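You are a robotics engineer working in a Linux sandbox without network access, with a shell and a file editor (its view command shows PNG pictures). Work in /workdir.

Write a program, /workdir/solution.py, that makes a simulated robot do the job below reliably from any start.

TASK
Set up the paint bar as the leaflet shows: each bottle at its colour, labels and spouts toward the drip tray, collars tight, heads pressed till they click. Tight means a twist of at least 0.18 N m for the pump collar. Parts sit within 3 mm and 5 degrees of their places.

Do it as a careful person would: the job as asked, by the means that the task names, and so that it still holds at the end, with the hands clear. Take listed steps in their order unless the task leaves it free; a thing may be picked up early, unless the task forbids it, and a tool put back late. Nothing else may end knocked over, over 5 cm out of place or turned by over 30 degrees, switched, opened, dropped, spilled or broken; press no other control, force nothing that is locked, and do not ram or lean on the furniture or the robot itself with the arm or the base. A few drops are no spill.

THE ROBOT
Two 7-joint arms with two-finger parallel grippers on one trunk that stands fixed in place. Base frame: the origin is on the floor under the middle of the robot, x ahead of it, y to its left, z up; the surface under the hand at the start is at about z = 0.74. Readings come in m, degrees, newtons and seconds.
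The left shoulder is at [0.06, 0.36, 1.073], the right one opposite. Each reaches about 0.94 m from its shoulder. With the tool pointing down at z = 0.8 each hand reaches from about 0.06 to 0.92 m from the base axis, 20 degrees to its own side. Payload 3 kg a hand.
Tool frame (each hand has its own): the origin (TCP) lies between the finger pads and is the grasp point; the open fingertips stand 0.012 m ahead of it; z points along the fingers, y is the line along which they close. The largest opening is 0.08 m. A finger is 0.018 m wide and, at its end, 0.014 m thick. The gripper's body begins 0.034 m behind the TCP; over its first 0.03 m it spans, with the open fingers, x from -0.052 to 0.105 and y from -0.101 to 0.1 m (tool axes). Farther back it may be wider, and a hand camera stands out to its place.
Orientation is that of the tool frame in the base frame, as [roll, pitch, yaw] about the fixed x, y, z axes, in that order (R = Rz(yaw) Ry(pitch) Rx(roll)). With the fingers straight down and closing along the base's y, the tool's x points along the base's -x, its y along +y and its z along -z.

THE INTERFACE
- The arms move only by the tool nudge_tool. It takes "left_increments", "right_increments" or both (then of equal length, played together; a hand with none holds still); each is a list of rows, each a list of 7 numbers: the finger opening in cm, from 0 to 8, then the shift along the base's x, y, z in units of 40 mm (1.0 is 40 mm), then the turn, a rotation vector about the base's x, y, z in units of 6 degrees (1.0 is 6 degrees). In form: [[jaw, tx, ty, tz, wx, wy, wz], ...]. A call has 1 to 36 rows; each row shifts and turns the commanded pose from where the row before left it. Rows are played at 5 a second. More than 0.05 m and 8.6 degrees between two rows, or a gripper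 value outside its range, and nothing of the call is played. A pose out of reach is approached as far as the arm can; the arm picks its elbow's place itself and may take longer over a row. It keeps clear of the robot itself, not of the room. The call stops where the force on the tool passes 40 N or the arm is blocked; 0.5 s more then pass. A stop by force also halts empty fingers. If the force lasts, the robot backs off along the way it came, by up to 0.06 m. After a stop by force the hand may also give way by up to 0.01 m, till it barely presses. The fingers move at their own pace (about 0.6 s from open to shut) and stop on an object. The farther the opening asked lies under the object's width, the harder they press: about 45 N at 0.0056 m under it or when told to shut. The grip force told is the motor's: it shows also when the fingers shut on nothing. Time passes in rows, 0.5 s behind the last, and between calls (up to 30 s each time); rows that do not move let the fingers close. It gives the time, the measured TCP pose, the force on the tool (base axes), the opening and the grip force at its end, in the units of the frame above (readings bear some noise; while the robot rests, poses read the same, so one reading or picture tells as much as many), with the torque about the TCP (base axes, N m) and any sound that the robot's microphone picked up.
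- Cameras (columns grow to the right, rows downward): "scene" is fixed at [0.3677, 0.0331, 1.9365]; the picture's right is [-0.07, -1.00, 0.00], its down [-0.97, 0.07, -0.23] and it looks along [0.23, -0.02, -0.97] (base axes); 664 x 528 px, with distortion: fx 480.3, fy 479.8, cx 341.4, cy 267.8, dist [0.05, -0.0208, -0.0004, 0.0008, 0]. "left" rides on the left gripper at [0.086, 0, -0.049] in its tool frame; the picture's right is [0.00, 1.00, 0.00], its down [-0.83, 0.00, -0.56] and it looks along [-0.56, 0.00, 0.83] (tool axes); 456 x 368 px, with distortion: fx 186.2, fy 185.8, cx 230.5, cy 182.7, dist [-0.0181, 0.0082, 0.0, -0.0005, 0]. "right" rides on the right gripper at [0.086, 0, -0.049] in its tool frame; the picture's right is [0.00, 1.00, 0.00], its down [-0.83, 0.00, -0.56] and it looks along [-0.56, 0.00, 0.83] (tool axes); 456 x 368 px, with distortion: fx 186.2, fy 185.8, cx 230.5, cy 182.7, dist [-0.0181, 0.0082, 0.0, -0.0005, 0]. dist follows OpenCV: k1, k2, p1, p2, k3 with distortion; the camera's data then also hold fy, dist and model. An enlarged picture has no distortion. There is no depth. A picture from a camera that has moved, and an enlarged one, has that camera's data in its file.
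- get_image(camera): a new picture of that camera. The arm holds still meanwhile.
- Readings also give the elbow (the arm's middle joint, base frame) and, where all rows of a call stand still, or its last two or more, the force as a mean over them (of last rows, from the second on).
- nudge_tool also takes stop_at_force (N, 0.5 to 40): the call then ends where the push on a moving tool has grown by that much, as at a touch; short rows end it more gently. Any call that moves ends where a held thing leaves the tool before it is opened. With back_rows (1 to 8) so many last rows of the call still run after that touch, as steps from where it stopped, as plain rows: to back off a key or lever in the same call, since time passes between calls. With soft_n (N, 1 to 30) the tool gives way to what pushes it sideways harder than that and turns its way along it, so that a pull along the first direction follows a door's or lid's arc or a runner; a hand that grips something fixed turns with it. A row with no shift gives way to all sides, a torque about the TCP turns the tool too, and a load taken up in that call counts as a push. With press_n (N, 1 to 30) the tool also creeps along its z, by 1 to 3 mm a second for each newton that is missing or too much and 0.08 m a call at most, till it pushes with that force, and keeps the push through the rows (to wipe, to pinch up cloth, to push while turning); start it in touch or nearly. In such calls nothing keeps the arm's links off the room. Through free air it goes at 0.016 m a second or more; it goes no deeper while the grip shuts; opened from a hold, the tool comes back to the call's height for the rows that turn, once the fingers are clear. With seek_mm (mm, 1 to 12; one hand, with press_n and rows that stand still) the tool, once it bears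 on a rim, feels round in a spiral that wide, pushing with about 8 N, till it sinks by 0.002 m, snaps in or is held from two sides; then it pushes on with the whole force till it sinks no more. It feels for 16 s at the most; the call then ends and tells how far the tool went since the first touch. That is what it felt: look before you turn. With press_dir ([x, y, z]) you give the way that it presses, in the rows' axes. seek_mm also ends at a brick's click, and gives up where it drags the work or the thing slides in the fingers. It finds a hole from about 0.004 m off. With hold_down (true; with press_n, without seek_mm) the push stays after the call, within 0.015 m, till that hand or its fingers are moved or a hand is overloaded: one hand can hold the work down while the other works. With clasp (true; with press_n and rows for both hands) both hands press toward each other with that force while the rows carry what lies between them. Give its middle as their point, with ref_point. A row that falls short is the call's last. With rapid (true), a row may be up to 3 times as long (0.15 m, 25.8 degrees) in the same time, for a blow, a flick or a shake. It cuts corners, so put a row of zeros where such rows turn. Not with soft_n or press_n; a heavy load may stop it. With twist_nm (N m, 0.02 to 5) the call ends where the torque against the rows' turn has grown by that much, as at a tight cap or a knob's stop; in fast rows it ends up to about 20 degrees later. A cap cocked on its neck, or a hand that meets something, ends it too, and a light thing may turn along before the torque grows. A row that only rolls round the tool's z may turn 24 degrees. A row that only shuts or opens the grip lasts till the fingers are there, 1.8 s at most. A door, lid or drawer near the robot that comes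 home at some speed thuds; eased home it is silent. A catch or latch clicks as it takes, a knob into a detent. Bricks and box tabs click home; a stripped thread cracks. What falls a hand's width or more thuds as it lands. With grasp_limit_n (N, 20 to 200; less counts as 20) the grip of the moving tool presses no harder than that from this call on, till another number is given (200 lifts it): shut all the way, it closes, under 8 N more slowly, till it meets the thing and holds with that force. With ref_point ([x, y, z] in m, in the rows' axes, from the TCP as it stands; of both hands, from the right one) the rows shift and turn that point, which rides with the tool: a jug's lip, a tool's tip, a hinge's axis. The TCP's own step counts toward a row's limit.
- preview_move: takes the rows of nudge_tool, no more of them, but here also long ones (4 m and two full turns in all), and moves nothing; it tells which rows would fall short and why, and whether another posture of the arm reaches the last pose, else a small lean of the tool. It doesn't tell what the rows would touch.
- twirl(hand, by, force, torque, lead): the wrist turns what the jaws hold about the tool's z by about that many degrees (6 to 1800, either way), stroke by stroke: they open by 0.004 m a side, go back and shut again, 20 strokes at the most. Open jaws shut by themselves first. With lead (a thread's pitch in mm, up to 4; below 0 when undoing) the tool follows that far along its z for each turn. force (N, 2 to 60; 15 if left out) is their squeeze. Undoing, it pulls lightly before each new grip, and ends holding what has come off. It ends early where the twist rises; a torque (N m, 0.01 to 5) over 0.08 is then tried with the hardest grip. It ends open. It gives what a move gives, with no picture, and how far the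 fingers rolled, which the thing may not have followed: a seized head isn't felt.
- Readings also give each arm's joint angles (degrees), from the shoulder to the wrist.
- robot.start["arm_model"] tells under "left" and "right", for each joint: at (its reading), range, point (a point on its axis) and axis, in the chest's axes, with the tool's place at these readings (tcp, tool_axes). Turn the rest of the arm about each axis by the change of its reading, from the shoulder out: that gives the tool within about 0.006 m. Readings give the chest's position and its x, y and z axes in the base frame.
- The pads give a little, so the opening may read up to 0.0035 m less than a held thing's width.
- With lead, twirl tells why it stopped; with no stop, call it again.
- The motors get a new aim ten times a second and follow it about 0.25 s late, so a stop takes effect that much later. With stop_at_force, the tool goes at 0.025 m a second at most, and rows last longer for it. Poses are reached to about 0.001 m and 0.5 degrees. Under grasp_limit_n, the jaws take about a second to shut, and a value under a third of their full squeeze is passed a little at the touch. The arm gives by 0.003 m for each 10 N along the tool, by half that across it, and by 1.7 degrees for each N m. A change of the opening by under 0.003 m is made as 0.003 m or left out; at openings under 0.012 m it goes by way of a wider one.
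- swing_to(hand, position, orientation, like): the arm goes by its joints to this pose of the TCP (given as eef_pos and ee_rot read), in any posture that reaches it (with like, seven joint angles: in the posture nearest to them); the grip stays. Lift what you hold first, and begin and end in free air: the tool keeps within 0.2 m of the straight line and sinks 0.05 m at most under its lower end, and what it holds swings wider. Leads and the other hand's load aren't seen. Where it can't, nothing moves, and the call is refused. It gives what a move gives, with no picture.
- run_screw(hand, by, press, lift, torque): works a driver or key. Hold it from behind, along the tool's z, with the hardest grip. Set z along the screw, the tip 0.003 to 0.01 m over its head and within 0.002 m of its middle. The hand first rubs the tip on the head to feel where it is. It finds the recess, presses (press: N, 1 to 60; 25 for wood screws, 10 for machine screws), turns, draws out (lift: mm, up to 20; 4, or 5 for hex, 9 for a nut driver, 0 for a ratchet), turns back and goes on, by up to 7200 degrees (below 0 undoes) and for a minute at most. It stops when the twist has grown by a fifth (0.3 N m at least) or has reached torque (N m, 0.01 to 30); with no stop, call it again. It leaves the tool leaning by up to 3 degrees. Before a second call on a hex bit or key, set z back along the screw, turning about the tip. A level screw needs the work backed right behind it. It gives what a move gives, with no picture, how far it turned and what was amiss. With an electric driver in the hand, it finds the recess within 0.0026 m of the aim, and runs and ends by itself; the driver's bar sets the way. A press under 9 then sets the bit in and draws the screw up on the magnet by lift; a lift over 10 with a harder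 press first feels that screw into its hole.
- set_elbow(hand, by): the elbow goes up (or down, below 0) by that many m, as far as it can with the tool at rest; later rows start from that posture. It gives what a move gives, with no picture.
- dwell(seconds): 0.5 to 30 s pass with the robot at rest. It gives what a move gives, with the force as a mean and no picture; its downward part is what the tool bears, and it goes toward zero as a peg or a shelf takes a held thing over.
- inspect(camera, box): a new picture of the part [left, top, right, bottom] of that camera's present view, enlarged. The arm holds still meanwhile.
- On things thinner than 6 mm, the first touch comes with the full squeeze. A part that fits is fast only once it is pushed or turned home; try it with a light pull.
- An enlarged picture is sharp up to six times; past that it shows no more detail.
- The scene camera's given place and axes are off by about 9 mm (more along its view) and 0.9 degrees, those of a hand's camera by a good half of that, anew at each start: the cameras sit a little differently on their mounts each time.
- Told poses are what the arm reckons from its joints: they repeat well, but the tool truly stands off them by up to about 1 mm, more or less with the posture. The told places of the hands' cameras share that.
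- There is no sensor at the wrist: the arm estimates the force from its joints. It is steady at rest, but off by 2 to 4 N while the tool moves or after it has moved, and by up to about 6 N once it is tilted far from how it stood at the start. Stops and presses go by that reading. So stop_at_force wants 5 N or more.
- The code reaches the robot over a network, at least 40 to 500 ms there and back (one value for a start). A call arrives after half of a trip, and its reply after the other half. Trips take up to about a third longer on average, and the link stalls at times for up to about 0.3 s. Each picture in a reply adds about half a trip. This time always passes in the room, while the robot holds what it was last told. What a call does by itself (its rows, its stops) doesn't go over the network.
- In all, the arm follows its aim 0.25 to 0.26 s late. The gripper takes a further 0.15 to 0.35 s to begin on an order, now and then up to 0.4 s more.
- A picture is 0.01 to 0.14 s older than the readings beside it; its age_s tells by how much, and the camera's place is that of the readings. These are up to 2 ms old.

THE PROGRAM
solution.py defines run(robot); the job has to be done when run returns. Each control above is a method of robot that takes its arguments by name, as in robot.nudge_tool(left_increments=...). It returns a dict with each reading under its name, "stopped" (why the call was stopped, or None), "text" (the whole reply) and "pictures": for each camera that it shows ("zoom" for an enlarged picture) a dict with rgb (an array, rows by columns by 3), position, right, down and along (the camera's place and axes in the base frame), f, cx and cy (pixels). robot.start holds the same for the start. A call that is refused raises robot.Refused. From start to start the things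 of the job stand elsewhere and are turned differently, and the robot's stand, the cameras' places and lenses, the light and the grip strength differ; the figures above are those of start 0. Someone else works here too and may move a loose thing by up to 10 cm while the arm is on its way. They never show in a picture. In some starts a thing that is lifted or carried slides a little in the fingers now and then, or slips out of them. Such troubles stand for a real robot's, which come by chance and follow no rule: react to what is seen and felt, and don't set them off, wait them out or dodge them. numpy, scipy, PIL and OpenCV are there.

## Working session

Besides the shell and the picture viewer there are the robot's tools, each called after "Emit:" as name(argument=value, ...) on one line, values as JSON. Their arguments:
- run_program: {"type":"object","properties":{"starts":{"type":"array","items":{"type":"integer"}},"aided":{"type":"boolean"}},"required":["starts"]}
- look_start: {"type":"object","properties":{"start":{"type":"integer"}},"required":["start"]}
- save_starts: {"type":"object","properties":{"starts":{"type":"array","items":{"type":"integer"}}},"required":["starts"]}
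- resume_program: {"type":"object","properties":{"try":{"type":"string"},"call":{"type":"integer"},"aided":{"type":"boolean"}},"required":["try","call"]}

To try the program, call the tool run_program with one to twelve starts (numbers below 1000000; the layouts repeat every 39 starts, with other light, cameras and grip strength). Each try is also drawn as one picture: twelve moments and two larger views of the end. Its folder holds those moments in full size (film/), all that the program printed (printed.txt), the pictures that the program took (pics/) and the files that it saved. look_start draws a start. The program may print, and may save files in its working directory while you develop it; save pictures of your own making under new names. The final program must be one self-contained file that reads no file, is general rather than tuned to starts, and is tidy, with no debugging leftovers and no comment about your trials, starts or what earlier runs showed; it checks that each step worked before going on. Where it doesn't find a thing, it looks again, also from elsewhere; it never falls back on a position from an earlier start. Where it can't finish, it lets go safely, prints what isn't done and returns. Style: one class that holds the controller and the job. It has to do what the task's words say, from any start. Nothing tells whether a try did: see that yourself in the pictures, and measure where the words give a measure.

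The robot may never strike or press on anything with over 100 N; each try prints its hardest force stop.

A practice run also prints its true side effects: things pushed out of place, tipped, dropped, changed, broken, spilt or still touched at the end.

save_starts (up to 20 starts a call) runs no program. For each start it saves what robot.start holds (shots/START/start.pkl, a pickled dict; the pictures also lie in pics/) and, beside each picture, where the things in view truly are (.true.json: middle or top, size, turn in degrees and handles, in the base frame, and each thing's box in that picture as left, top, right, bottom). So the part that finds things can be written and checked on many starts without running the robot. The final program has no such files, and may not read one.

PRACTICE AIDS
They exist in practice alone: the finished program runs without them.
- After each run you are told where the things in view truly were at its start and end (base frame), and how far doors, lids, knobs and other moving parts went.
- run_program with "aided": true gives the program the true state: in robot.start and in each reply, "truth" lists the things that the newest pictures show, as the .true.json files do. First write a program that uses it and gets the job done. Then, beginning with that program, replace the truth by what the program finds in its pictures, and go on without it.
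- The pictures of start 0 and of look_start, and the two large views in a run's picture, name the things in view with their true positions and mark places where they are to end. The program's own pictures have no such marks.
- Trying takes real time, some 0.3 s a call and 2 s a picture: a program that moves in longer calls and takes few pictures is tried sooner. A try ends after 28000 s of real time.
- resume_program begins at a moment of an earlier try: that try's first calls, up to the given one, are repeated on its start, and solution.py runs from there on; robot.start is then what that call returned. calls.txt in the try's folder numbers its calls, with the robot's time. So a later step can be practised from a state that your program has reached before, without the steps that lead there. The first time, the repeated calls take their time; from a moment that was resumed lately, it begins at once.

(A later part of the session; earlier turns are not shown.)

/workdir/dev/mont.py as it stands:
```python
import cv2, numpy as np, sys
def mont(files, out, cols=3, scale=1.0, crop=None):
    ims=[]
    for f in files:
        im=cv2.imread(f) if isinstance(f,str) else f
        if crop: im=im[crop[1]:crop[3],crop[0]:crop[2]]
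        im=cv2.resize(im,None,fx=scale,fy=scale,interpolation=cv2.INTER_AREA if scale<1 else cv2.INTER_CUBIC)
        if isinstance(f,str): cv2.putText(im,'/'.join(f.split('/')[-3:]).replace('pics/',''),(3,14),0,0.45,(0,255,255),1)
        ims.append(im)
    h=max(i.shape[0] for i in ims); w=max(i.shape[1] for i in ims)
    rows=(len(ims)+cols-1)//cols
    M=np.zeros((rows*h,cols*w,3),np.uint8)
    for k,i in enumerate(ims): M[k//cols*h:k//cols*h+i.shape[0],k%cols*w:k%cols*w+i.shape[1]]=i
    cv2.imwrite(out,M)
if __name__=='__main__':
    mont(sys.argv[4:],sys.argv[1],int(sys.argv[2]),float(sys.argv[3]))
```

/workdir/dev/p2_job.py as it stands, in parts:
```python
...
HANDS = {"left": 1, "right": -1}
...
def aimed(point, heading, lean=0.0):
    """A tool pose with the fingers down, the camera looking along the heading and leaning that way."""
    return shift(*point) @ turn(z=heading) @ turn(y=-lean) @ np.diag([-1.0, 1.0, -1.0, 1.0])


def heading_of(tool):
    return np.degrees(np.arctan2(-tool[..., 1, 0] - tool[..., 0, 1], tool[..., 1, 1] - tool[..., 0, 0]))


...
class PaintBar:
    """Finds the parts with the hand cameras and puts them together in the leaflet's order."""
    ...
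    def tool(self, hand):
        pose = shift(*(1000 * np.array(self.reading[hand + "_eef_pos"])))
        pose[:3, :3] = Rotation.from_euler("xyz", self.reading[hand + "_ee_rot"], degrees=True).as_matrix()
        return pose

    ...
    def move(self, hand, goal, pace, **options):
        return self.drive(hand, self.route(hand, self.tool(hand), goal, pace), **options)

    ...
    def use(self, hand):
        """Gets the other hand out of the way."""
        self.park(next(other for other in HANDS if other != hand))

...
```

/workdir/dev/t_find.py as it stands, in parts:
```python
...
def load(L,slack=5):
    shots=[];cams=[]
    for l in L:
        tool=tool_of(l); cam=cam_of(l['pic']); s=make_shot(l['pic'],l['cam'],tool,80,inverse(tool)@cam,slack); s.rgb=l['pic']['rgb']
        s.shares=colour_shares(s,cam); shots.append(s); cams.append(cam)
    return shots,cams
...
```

View /tmp/m.png

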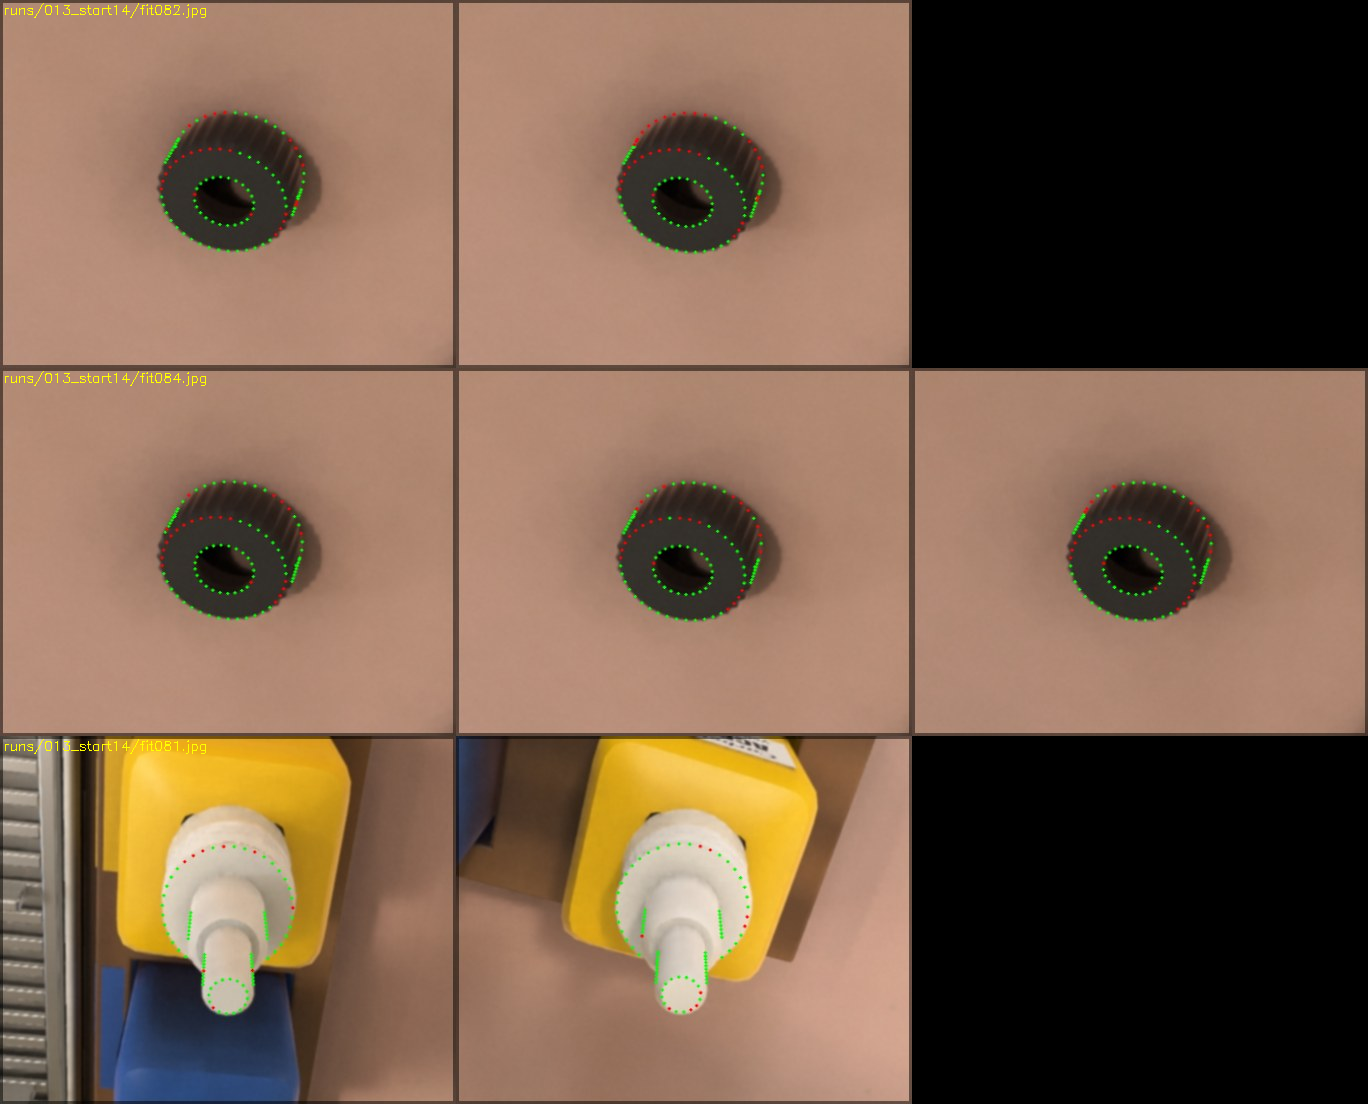

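```bash
cd /workdir; for f in $(ls runs/013_start14/pics/*.json | tail -6); do echo $f; cat $f | tr -d ' \n' | cut -c1-330; echo; done; python3 - <<E
import pickle
s=pickle.load(open('shots/14/start.pkl','rb'))
import json
for h in ('left','right'): print(h, s['arm_model'][h])
E
```

```text
runs/013_start14/pics/388_zoom.json
{"position":[0.6859,-0.0223,1.021],"right":[-0.0008,-1.0,-0.0002],"down":[-0.8263,0.0006,0.5632],"along":[-0.5632,0.0006,-0.8263],"f":783.0,"cx":230.0,"cy":324.6,"age_s":0.038}

runs/013_start14/pics/391_zoom.json
{"position":[0.5261,0.1587,1.0216],"right":[0.8657,0.5006,0.0017],"down":[0.4124,-0.7152,0.5643],"along":[0.2836,-0.4878,-0.8256],"f":845.7,"cx":234.6,"cy":390.5,"age_s":0.034}

runs/013_start14/pics/393_zoom.json
{"position":[0.5155,0.0707,1.0223],"right":[-0.6377,0.7703,-0.002],"down":[0.6359,0.5279,0.563],"along":[0.4346,0.3577,-0.8265],"f":854.0,"cx":232.4,"cy":395.0,"age_s":0.035}

runs/013_start14/pics/395_zoom.json
{"position":[0.471,-0.02,0.9962],"right":[0.8454,0.5341,-0.0021],"down":[0.4425,-0.6983,0.5628],"along":[0.299,-0.4767,-0.8266],"f":1111.2,"cx":554.2,"cy":214.3,"age_s":0.036}

runs/013_start14/pics/397_zoom.json
{"position":[0.4703,-0.0203,0.9963],"right":[0.8406,0.5417,-0.0022],"down":[0.4489,-0.6943,0.5625],"along":[0.3032,-0.4739,-0.8268],"f":1111.8,"cx":560.3,"cy":217.5,"age_s":0.042}

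runs/013_start14/pics/399_zoom.json
{"position":[0.4703,-0.0203,0.9963],"right":[0.8406,0.5416,-0.0022],"down":[0.4489,-0.6943,0.5625],"along":[0.3032,-0.4739,-0.8268],"f":1111.8,"cx":554.3,"cy":217.5,"age_s":0.04}

left {'at': [5.69, 9.42, 2.22, 114.59, -0.4, 56.0, 8.1], 'range': [[-164.0, 164.0], [-99.0, 99.0], [-164.0, 164.0], [6.0, 174.0], [-164.0, 164.0], [-33.0, 179.0], [-209.0, 119.0]], 'point': [[0.06, 0.36, 0.0], [0.06, 0.36, 0.0], [0.1115, 0.3549, 0.3117], [0.1921, 0.3436, 0.2982], [0.553, 0.2927, 0.1519], [0.553, 0.2927, 0.1519], [0.6401, 0.2802, 0.0449]], 'axis': [[0.0, 0.0, -1.0], [0.0992, 0.9951, 0.0], [-0.1629, 0.0162, -0.9865], [0.1372, 0.9905, -0.0064], [-0.8207, 0.1173, 0.5592], [0.1411, 0.99, -0.0005], [0.0001, 0.0005, 1.0]], 'slides': [False, False, False, False, False, False, False], 'tcp': [0.6401, 0.2802, -0.0551], 'tool_axes': [[-1.0, 0.0002, 0.0001], [0.0002, 1.0, -0.0005], [-0.0001, -0.0005, -1.0]]}
right {'at': [5.14, 6.2, 3.49, 117.62, -0.47, 56.15, 8.84], 'range': [[-164.0, 164.0], [-99.0, 99.0], [-164.0, 164.0], [6.0, 174.0], [-164.0, 164.0], [-33.0, 179.0], [-209.0, 119.0]], 'point': [[0.06, -0.36, 0.0], [0.06, -0.36, 0.0], [0.094, -0.3569, 0.3141], [0.1751, -0.3446, 0.3053], [0.5358, -0.2891, 0.1601], [0.5358, -0.2891, 0.1601], [0.6228, -0.2755, 0.0532]], 'axis': [[0.0, 0.0, 1.0], [-0.0896, 0.996, 0.0], [0.1076, 0.0097, 0.9941], [-0.1496, 0.9887, 0.0066], [0.821, 0.1279, -0.5564], [-0.1541, 0.9881, -0.0002], [0.0007, -0.0001, -1.0]], 'slides': [False, False, False, False, False, False, False], 'tcp': [0.6229, -0.2755, -0.0468], 'tool_axes': [[-1.0, -0.0004, -0.0007], [-0.0004, 1.0, -0.0001], [0.0007, -0.0001, -1.0]]}
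```

```bash
cd /workdir; cat > solution.py <<'E'
import numpy as np
def run(robot):
    s = robot.start
    print(s['text'])
    r = robot.dwell(seconds=0.5)
    print(r['text'])
    for row in ([8,0,-2,0,0,0,0],[8,0,-1,0,0,0,0],[8,1,0,0,0,0,0],[8,-1,0,0,0,0,0],[8,0,0,-1,0,0,0],[8,0,0,1,0,0,0],[8,0,0,0,0,0,2],[8,0,0,0,0,0,-2]):
        print(row, robot.preview_move(left_increments=[row])['text'][:600])
    r = robot.nudge_tool(left_increments=[[8,0,-0.5,0,0,0,0]]*4)
    print(r['text'])
E
```

```text
(no output)
```

Emit:
resume_program(try="013_start14", call=356)

```text
start 14: the program ran to its end; ended at 766 s after 10 calls; force stops 0; side effects: none; picture: runs/014_start14/film.png
truly, at the start (base frame, m): paint bar stand middle [0.559, 0.03, 0.761], turned -66.0 degrees; square yellow paint bottle middle [0.579, 0.36, 0.796], turned 86.0 degrees; pump barrel middle [0.785, -0.17, 0.813], turned -90.0 degrees; square blue paint bottle middle [0.608, 0.455, 0.796], turned 29.0 degrees; pump barrel middle [0.785, -0.24, 0.813], turned -90.0 degrees; square green paint bottle middle [0.55, 0.277, 0.796], turned -176.0 degrees; pump barrel middle [0.785, -0.31, 0.813], turned -90.0 degrees; drip tray middle [0.8, 0.33, 0.748], turned -90.0 degrees; steel grate middle [0.7, 0.364, 0.752], turned -92.0 degrees; pump collar middle [0.489, -0.198, 0.748], turned 130.0 degrees; pump head middle [0.68, -0.17, 0.774], turned -90.0 degrees; pump collar middle [0.594, -0.279, 0.754], turned -37.0 degrees; pump head middle [0.68, -0.24, 0.774], turned -90.0 degrees; pump collar middle [0.537, -0.379, 0.748], turned -42.0 degrees; pump head middle [0.68, -0.31, 0.774], turned -90.0 degrees; drying board middle [0.693, -0.24, 0.788], turned -90.0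 degrees
truly, at the end (base frame, m): paint bar stand middle [0.558, 0.029, 0.761], turned -65.0 degrees; square yellow paint bottle middle [0.558, 0.111, 0.808], turned -66.0 degrees; pump barrel middle [0.558, 0.11, 0.841], turned -65.0 degrees; square blue paint bottle middle [0.59, 0.043, 0.808], turned -65.0 degrees; pump barrel middle [0.59, 0.043, 0.841], turned -65.0 degrees; square green paint bottle middle [0.62, -0.024, 0.808], turned -66.0 degrees; pump barrel middle [0.62, -0.024, 0.841], turned -66.0 degrees; drip tray middle [0.525, 0.014, 0.758], turned -65.0 degrees; steel grate middle [0.525, 0.014, 0.766], turned -65.0 degrees; pump collar middle [0.489, -0.198, 0.748], turned 130.0 degrees; pump head middle [0.68, -0.17, 0.774], turned -90.0 degrees; pump collar middle [0.594, -0.279, 0.754], turned -37.0 degrees; pump head middle [0.68, -0.24, 0.774], turned -90.0 degrees; pump collar middle [0.537, -0.379, 0.748], turned -42.0 degrees; pump head middle [0.68, -0.31, 0.774], turned -90.0 degrees; drying board middle [0.693, -0.24, 0.788], turned -90.0 degrees
 0.0, 1.0]]
t: 761.8
left_eef_pos: [0.518, -0.0925, 0.9433]
left_ee_rot: [179.8, 0.4, 123.9]
left_wrist_force: [0.4, 0.7, -0.7]
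left_mean force: [0.42, 0.66, -0.73]
left_ft_torque: [-0.18, 0.08, 0.04]
left_width: 0.0521
left_gripper_force: 0.1
left_joint angles: [163.7, -73.3, -92.4, 99.6, -74.3, 84.7, 26.2]
left_elbow: [0.375, 0.366, 1.16]
right_eef_pos: [0.3794, -0.4994, 1.1201]
right_ee_rot: [179.7, -0.1, 180.0]
right_wrist_force: [-0.9, -0.7, 1.3]
right_mean force: [-0.78, -0.63, 1.29]
right_ft_torque: [0.01, -0.21, 0.0]
right_width: 0.0799
right_gripper_force: 0.1
right_joint angles: [-142.5, 59.0, 134.4, 143.7, -37.5, 86.6, 12.4]
right_elbow: [-0.0948, -0.5541, 1.2851]
chest position: [-0.0001, -0.0001, 1.073]
chest axes: [[1.0, 0.0, 0.0], [0.0, 1.0, 0.0], [0.0, 0.0, 1.0]]
[8, 0, -2, 0, 0, 0, 0] left hand would fall short: row 1 (row 1: joint 1 at its end (1 is at the shoulder); short by 0.08 m and 0.0 degrees; another posture of the arm reaches the last pose)
[8, 0, -1, 0, 0, 0, 0] left hand would fall short: row 1 (row 1: joint 1 at its end (1 is at the shoulder); short by 0.04 m and 0.0 degrees; another posture of the arm reaches the last pose)
[8, 1, 0, 0, 0, 0, 0] left hand would fall short: row 1 (row 1: joint 1 at its end (1 is at the shoulder); short by 0.037 m and 0.0 degrees; another posture of the arm reaches the last pose)
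[8, -1, 0, 0, 0, 0, 0] every row is in reach
[8, 0, 0, -1, 0, 0, 0] every row is in reach
[8, 0, 0, 1, 0, 0, 0] every row is in reach
[8, 0, 0, 0, 0, 0, 2] every row is in reach
[8, 0, 0, 0, 0, 0, -2] every row is in reach
t: 766.2
left_eef_pos: [0.518, -0.0925, 0.9433]
left_ee_rot: [179.8, 0.4, 123.9]
left_wrist_force: [0.4, 0.7, -0.8]
left_ft_torque: [-0.18, 0.08, 0.05]
left_width: 0.0799
left_gripper_force: 0.0
left_joint angles: [163.7, -73.3, -92.4, 99.6, -74.3, 84.7, 26.2]
left_elbow: [0.375, 0.366, 1.16]
left hand out of reach, approached as far as the arm can: row 1 (row 1: joint 1 at its end (1 is at the shoulder); short by 0.02 m and 0.0 degrees)
right_eef_pos: [0.3794, -0.4994, 1.1201]
right_ee_rot: [179.7, -0.1, 180.0]
right_wrist_force: [-0.9, -0.5, 1.1]
right_ft_torque: [-0.01, -0.21, 0.0]
right_width: 0.0799
right_gripper_force: 0.1
right_joint angles: [-142.5, 59.0, 134.4, 143.7, -37.5, 86.6, 12.4]
right_elbow: [-0.0948, -0.5541, 1.2851]
left joints allow a turn about the tool's z of: [230.0, -90.0]
chest position: [-0.0001, -0.0001, 1.073]
chest axes: [[1.0, 0.0, 0.0], [0.0, 1.0, 0.0], [0.0, 0.0, 1.0]]
```

```bash
cd /workdir
cat dev/p1_vision.py dev/p2_job.py > solution.py; cat >> solution.py <<'E'

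def run(robot):
    np.set_printoptions(suppress=True, precision=0, linewidth=200)
    job = PaintBar(robot)
    def show(tag, hand):
        print(tag, job.tool(hand)[:3,3], round(heading_of(job.tool(hand))), np.array(job.reading[hand+'_joint angles']), 1000*np.array(job.reading[hand+'_elbow']), round(job.reading['t'],1))
    for fix in (0, 1):
        hand = 'left' if fix == 0 else 'right'; s = HANDS[hand]
        job.use(hand)
        show('start', hand)
        for x, y, z, h in [(470,420,1110,0),(470,100,1110,0),(700,100,1110,80),(700,440,1110,-80),(380,500,1120,0),(560,100,960,-60),(560,100,960,60),(520,-90,950,-60),(580,360,950,-170),(580,360,950,90),(500,300,950,0),(600,0,950,-170),(380,500,1120,0),(520,-90,950,-60),(500,450,950,60),(520,-90,950,-60)]:
            job.move(hand, aimed((x, s*y, z), s*h), 40)
            show('move', hand)
            if fix:
                job.reading = robot.set_elbow(hand=hand, by=0.3)
                show('   elbow', hand)
        if not fix:
            t = job.tool(hand)
            az = np.degrees(np.arctan2(t[1,3]-job.shoulders[hand][1], t[0,3]-60))
            try:
                job.reading = robot.swing_to(hand=hand, position=job.reading[hand+'_eef_pos'], orientation=job.reading[hand+'_ee_rot'], like=[-s*az, 20, 0, 100, 0, 60, job.reading[hand+'_joint angles'][6]])
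                show('   swing', hand)
            except robot.Refused as e: print(e)
    print(job.reading['text'])
E
```

```text
(no output)
```

Emit:
run_program(starts=[14], aided=true)

```text
start 14: the program ran to its end; ended at 168 s after 51 calls; force stops 0; side effects: none; picture: runs/015_start14/film.png
truly, at the start (base frame, m): paint bar stand middle [0.559, 0.03, 0.761], turned -66.0 degrees; square yellow paint bottle middle [0.579, 0.36, 0.796], turned 86.0 degrees; pump barrel middle [0.785, -0.17, 0.813], turned -90.0 degrees; square blue paint bottle middle [0.608, 0.455, 0.796], turned 29.0 degrees; pump barrel middle [0.785, -0.24, 0.813], turned -90.0 degrees; square green paint bottle middle [0.55, 0.277, 0.796], turned -176.0 degrees; pump barrel middle [0.785, -0.31, 0.813], turned -90.0 degrees; drip tray middle [0.8, 0.33, 0.748], turned -90.0 degrees; steel grate middle [0.7, 0.364, 0.752], turned -92.0 degrees; pump collar middle [0.489, -0.198, 0.748], turned 130.0 degrees; pump head middle [0.68, -0.17, 0.774], turned -90.0 degrees; pump collar middle [0.594, -0.279, 0.754], turned -37.0 degrees; pump head middle [0.68, -0.24, 0.774], turned -90.0 degrees; pump collar middle [0.537, -0.379, 0.748], turned -42.0 degrees; pump head middle [0.68, -0.31, 0.774], turned -90.0 degrees; drying board middle [0.693, -0.24, 0.788], turned -90.0 degrees
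truly, at the end (base frame, m): paint bar stand middle [0.559, 0.03, 0.761], turned -66.0 degrees; square yellow paint bottle middle [0.579, 0.36, 0.796], turned 86.0 degrees; pump barrel middle [0.785, -0.17, 0.813], turned -90.0 degrees; square blue paint bottle middle [0.608, 0.455, 0.796], turned 29.0 degrees; pump barrel middle [0.785, -0.24, 0.813], turned -90.0 degrees; square green paint bottle middle [0.55, 0.277, 0.796], turned -176.0 degrees; pump barrel middle [0.785, -0.31, 0.813], turned -90.0 degrees; drip tray middle [0.8, 0.33, 0.748], turned -90.0 degrees; steel grate middle [0.7, 0.364, 0.752], turned -92.0 degrees; pump collar middle [0.489, -0.198, 0.748], turned 130.0 degrees; pump head middle [0.68, -0.17, 0.774], turned -90.0 degrees; pump collar middle [0.594, -0.279, 0.754], turned -37.0 degrees; pump head middle [0.68, -0.24, 0.774], turned -90.0 degrees; pump collar middle [0.537, -0.379, 0.748], turned -42.0 degrees; pump head middle [0.68, -0.31, 0.774], turned -90.0 degrees; drying board middle [0.693, -0.24, 0.788], turned -90.0 degrees
.  -8.  48.  93.] [ 197. -322. 1367.] 112.6
move [520.  90. 950.] 60 [  3.  33.  48. 103. -29.  57.   2.] [ 276. -288. 1308.] 116.9
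   elbow [520.  90. 950.] 60 [ 19.  27.  29. 104. -15.  53.  -6.] [ 243. -256. 1323.] 118.5
move [ 580. -361.  950.] 170 [ -26.    6.   26.  132.   -4.   43. -168.] [ 169. -373. 1380.] 122.3
   elbow [ 580. -361.  950.] 170 [ -26.    6.   26.  132.   -4.   43. -168.] [ 169. -373. 1381.] 123.5
move [ 580. -360.  950.] -90 [-10.   5.  10. 132.  -1.  43.  91.] [ 170. -365. 1381.] 131.2
   elbow [ 580. -360.  950.] -90 [-10.   5.  10. 132.  -1.  43.  91.] [ 170. -365. 1381.] 132.3
move [ 500. -300.  950.] 0 [ -5.  -7.  12. 147.   3.  40.   6.] [ 102. -345. 1397.] 135.8
   elbow [ 500. -300.  950.] 0 [ -5.  -7.  12. 147.   3.  40.   6.] [ 102. -345. 1397.] 136.9
move [600.   1. 950.] 170 [   4.   29.   34.  102.  -20.   55. -124.] [ 270. -300. 1316.] 142.4
   elbow [600.   1. 950.] 170 [  11.   27.   25.  102.  -14.   54. -128.] [ 259. -284. 1321.] 143.8
move [ 380. -501. 1119.] 0 [-29. -38.   5. 147.   3.  71. -27.] [ -50. -291. 1373.] 149.2
   elbow [ 380. -501. 1119.] 0 [-29. -38.   5. 147.   3.  71. -27.] [ -50. -291. 1373.] 150.4
move [520.  90. 950.] 60 [  9.  30.  40. 104. -22.  55.  -1.] [ 261. -273. 1316.] 154.7
   elbow [520.  90. 950.] 60 [ 16.  27.  31. 104. -17.  54.  -5.] [ 247. -260. 1322.] 156.1
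move [ 501. -450.  950.] -60 [-16.  -6.   4. 145.   0.  41.  49.] [ 110. -368. 1396.] 160.3
   elbow [ 501. -449.  950.] -60 [-16.  -6.   4. 145.   0.  41.  49.] [ 110. -368. 1396.] 161.5
move [520.  90. 950.] 60 [ 18.  27.  29. 104. -15.  54.  -6.] [ 244. -256. 1322.] 165.9
   elbow [520.  90. 950.] 60 [ 32.  24.  13. 104.  -6.  53. -11.] [ 222. -235. 1328.] 167.4
t: 167.4
left_eef_pos: [0.3793, 0.4999, 1.1204]
left_ee_rot: [180.0, -0.1, -180.0]
left_wrist_force: [-0.2, -0.8, 1.6]
left_ft_torque: [0.1, 0.11, -0.18]
left_width: 0.0799
left_gripper_force: 0.1
left_joint angles: [23.2, -49.1, -37.2, 145.1, -27.7, 79.0, 2.6]
left_elbow: [-0.1002, 0.483, 1.33]
right_eef_pos: [0.5195, 0.09, 0.9501]
right_ee_rot: [179.6, -0.3, -120.2]
right_wrist_force: [-1.5, 1.3, -0.4]
right_ft_torque: [-0.18, -0.15, 0.02]
right_width: 0.0799
right_gripper_force: 0.0
right_joint angles: [32.5, 24.4, 13.1, 104.1, -6.4, 52.7, -11.4]
right_elbow: [0.222, -0.235, 1.3281]
right hand out of reach, approached as far as the arm can: row 1
chest position: [-0.0002, 0.0, 1.073]
chest axes: [[1.0, 0.0, 0.0001], [0.0, 1.0, -0.0001], [-0.0001, 0.0001, 1.0]]
```

```bash
cd /workdir; cat runs/015_start14/printed.txt | head -70
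```

```text
start [ 640.  280. 1018.] 0 [  6.   9.   2. 115.  -0.  56.   8.] [ 192.  344. 1371.] 2.9
move [ 470.  420. 1110.] 0 [ -2. -25.  -6. 139.  -3.  66.  -6.] [  -1.  366. 1394.] 5.2
move [ 469.  100. 1110.] 0 [ 12. -13.  19. 126.   5.  66.  29.] [  58.  333. 1398.] 8.0
move [ 701.  100. 1110.] 80 [ 12.  26.  13.  77.  -6.  78. 105.] [ 263.  297. 1321.] 11.3
move [ 701.  441. 1111.] -80 [-24.  17.  19.  91.  -6.  73. -84.] [ 224.  403. 1352.] 16.5
move [ 379.  499. 1120.] 0 [-39. -39.  13. 147.   8.  72. -31.] [ -35.  260. 1369.] 19.8
move [560. 100. 959.] -60 [-13.  14.  42. 122. -12.  48. -24.] [ 206.  338. 1364.] 23.4
move [560. 100. 960.] 60 [ -1.  12.  29. 122.  -8.  48.  93.] [ 198.  322. 1367.] 27.7
move [520. -90. 950.] -60 [  5.  32.  45. 103. -27.  56.   1.] [ 272.  284. 1309.] 32.0
move [579. 362. 950.] -170 [ -78.   25.   79.  130.  -33.   50. -147.] [ 171.  486. 1353.] 35.8
move [579. 360. 950.] 90 [-43.   6.  43. 132.  -6.  43.  95.] [ 169.  384. 1380.] 43.5
move [500. 301. 950.] 0 [-38. -10.  46. 146.  11.  41.  -0.] [  99.  315. 1394.] 47.0
move [601.  -1. 949.] -170 [ -13.   39.   56.  101.  -37.   61. -114.] [ 306.  348. 1288.] 52.4
move [ 380.  501. 1121.] 0 [-67. -47.  35. 145.  25.  78. -48.] [  30.  172. 1339.] 57.9
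move [520. -89. 950.] -60 [-80. -47. 112. 102.  48.  66. -44.] [  94.   97. 1264.] 62.2
move [501. 450. 950.] 60 [-96. -49.  83. 141.  57.  64.   8.] [ 167.  140. 1289.] 66.4
move [520. -91. 950.] -60 [-81. -47. 113. 101.  47.  66. -43.] [  96.   98. 1265.] 70.7
   swing [521. -91. 950.] -60 [ 62.  25. -20. 104.  10.  53. -22.] [ 180.  192. 1326.] 75.8
start [ 380. -500. 1119.] 0 [ -9. -39. -12. 147.  -8.  72. -16.] [ -76. -356. 1370.] 80.1
move [ 470. -420. 1110.] 0 [ -3. -25.  -5. 138.  -2.  67.  -6.] [   0. -364. 1394.] 82.0
   elbow [ 470. -421. 1110.] 0 [ -3. -25.  -5. 138.  -2.  67.  -6.] [   0. -364. 1394.] 83.1
move [ 470. -100. 1111.] 0 [ 11. -13.  20. 126.   5.  66.  28.] [  58. -332. 1398.] 86.1
   elbow [ 470. -100. 1111.] 0 [ 11. -13.  20. 126.   5.  66.  28.] [  58. -332. 1398.] 87.3
move [ 701. -100. 1109.] -80 [ 12.  26.  14.  77.  -6.  77. 106.] [ 263. -298. 1321.] 90.5
   elbow [ 701. -100. 1109.] -80 [ 12.  26.  14.  77.  -6.  77. 106.] [ 263. -298. 1321.] 91.7
move [ 701. -441. 1110.] 80 [-25.  17.  20.  92.  -6.  72. -84.] [ 223. -403. 1353.] 97.0
   elbow [ 701. -440. 1110.] 80 [-25.  17.  20.  92.  -6.  72. -83.] [ 223. -403. 1353.] 98.2
move [ 380. -499. 1119.] 0 [-40. -39.  14. 147.   9.  72. -32.] [ -33. -258. 1369.] 101.4
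   elbow [ 380. -499. 1119.] 0 [-40. -39.  14. 147.   9.  72. -32.] [ -32. -258. 1369.] 102.6
move [ 560. -100.  959.] 60 [-14.  14.  43. 122. -13.  48. -23.] [ 207. -339. 1364.] 106.0
   elbow [ 560. -100.  960.] 60 [-14.  14.  43. 122. -13.  48. -23.] [ 206. -340. 1364.] 107.2
move [ 560. -100.  960.] -60 [ -1.  12.  29. 122.  -8.  48.  93.] [ 197. -322. 1367.] 111.5
   elbow [ 560. -100.  960.] -60 [ -1.  12.  29. 122.  -8.  48.  93.] [ 197. -322. 1367.] 112.6
move [520.  90. 950.] 60 [  3.  33.  48. 103. -29.  57.   2.] [ 276. -288. 1308.] 116.9
   elbow [520.  90. 950.] 60 [ 19.  27.  29. 104. -15.  53.  -6.] [ 243. -256. 1323.] 118.5
move [ 580. -361.  950.] 170 [ -26.    6.   26.  132.   -4.   43. -168.] [ 169. -373. 1380.] 122.3
   elbow [ 580. -361.  950.] 170 [ -26.    6.   26.  132.   -4.   43. -168.] [ 169. -373. 1381.] 123.5
move [ 580. -360.  950.] -90 [-10.   5.  10. 132.  -1.  43.  91.] [ 170. -365. 1381.] 131.2
   elbow [ 580. -360.  950.] -90 [-10.   5.  10. 132.  -1.  43.  91.] [ 170. -365. 1381.] 132.3
move [ 500. -300.  950.] 0 [ -5.  -7.  12. 147.   3.  40.   6.] [ 102. -345. 1397.] 135.8
   elbow [ 500. -300.  950.] 0 [ -5.  -7.  12. 147.   3.  40.   6.] [ 102. -345. 1397.] 136.9
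move [600.   1. 950.] 170 [   4.   29.   34.  102.  -20.   55. -124.] [ 270. -300. 1316.] 142.4
   elbow [600.   1. 950.] 170 [  11.   27.   25.  102.  -14.   54. -128.] [ 259. -284. 1321.] 143.8
move [ 380. -501. 1119.] 0 [-29. -38.   5. 147.   3.  71. -27.] [ -50. -291. 1373.] 149.2
   elbow [ 380. -501. 1119.] 0 [-29. -38.   5. 147.   3.  71. -27.] [ -50. -291. 1373.] 150.4
move [520.  90. 950.] 60 [  9.  30.  40. 104. -22.  55.  -1.] [ 261. -273. 1316.] 154.7
   elbow [520.  90. 950.] 60 [ 16.  27.  31. 104. -17.  54.  -5.] [ 247. -260. 1322.] 156.1
move [ 501. -450.  950.] -60 [-16.  -6.   4. 145.   0.  41.  49.] [ 110. -368. 1396.] 160.3
   elbow [ 501. -449.  950.] -60 [-16.  -6.   4. 145.   0.  41.  49.] [ 110. -368. 1396.] 161.5
move [520.  90. 950.] 60 [ 18.  27.  29. 104. -15.  54.  -6.] [ 244. -256. 1322.] 165.9
   elbow [520.  90. 950.] 60 [ 32.  24.  13. 104.  -6.  53. -11.] [ 222. -235. 1328.] 167.4
t: 167.4
left_eef_pos: [0.3793, 0.4999, 1.1204]
left_ee_rot: [180.0, -0.1, -180.0]
left_wrist_force: [-0.2, -0.8, 1.6]
left_ft_torque: [0.1, 0.11, -0.18]
left_width: 0.0799
left_gripper_force: 0.1
left_joint angles: [23.2, -49.1, -37.2, 145.1, -27.7, 79.0, 2.6]
left_elbow: [-0.1002, 0.483, 1.33]
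right_eef_pos: [0.5195, 0.09, 0.9501]
right_ee_rot: [179.6, -0.3, -120.2]
right_wrist_force: [-1.5, 1.3, -0.4]
right_ft_torque: [-0.18, -0.15, 0.02]
right_width: 0.0799
right_gripper_force: 0.0
right_joint angles: [32.5, 24.4, 13.1, 104.1, -6.4, 52.7, -11.4]
right_elbow: [0.222, -0.235, 1.3281]
right hand out of reach, approached as far as the arm can: row 1
chest position: [-0.0002, 0.0, 1.073]
```

```bash
cd /workdir; ls runs/013_start14/film | head -20; python3 dev/mont.py /tmp/m.png 2 1 shots/14/pics/000_scene.png $(ls runs/013_start14/film/*.png | tail -1)
```

```text
00_0s.png
01_24s.png
02_70s.png
03_97s.png
04_138s.png
05_171s.png
06_236s.png
07_296s.png
08_375s.png
09_467s.png
10_619s.png
11_761s.png
```

View /workdir/runs/013_start14/film.png

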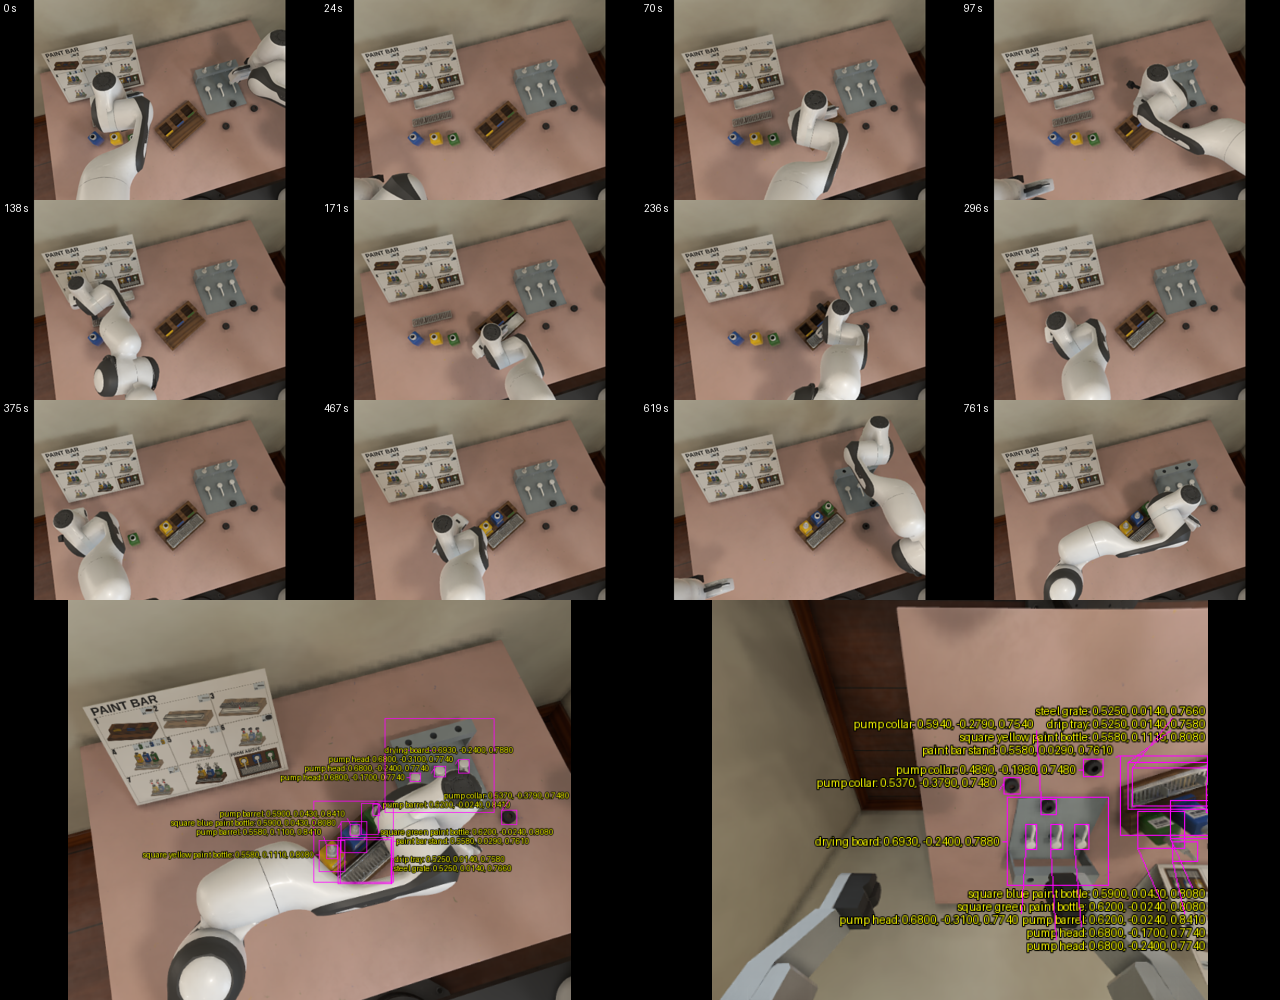

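```bash
cd /workdir; R=runs/013_start14; python3 dev/mont.py /tmp/m.png 1 1 $R/fit014.jpg $R/fit015.jpg $R/fit021.jpg
```

```text
(no output)
```

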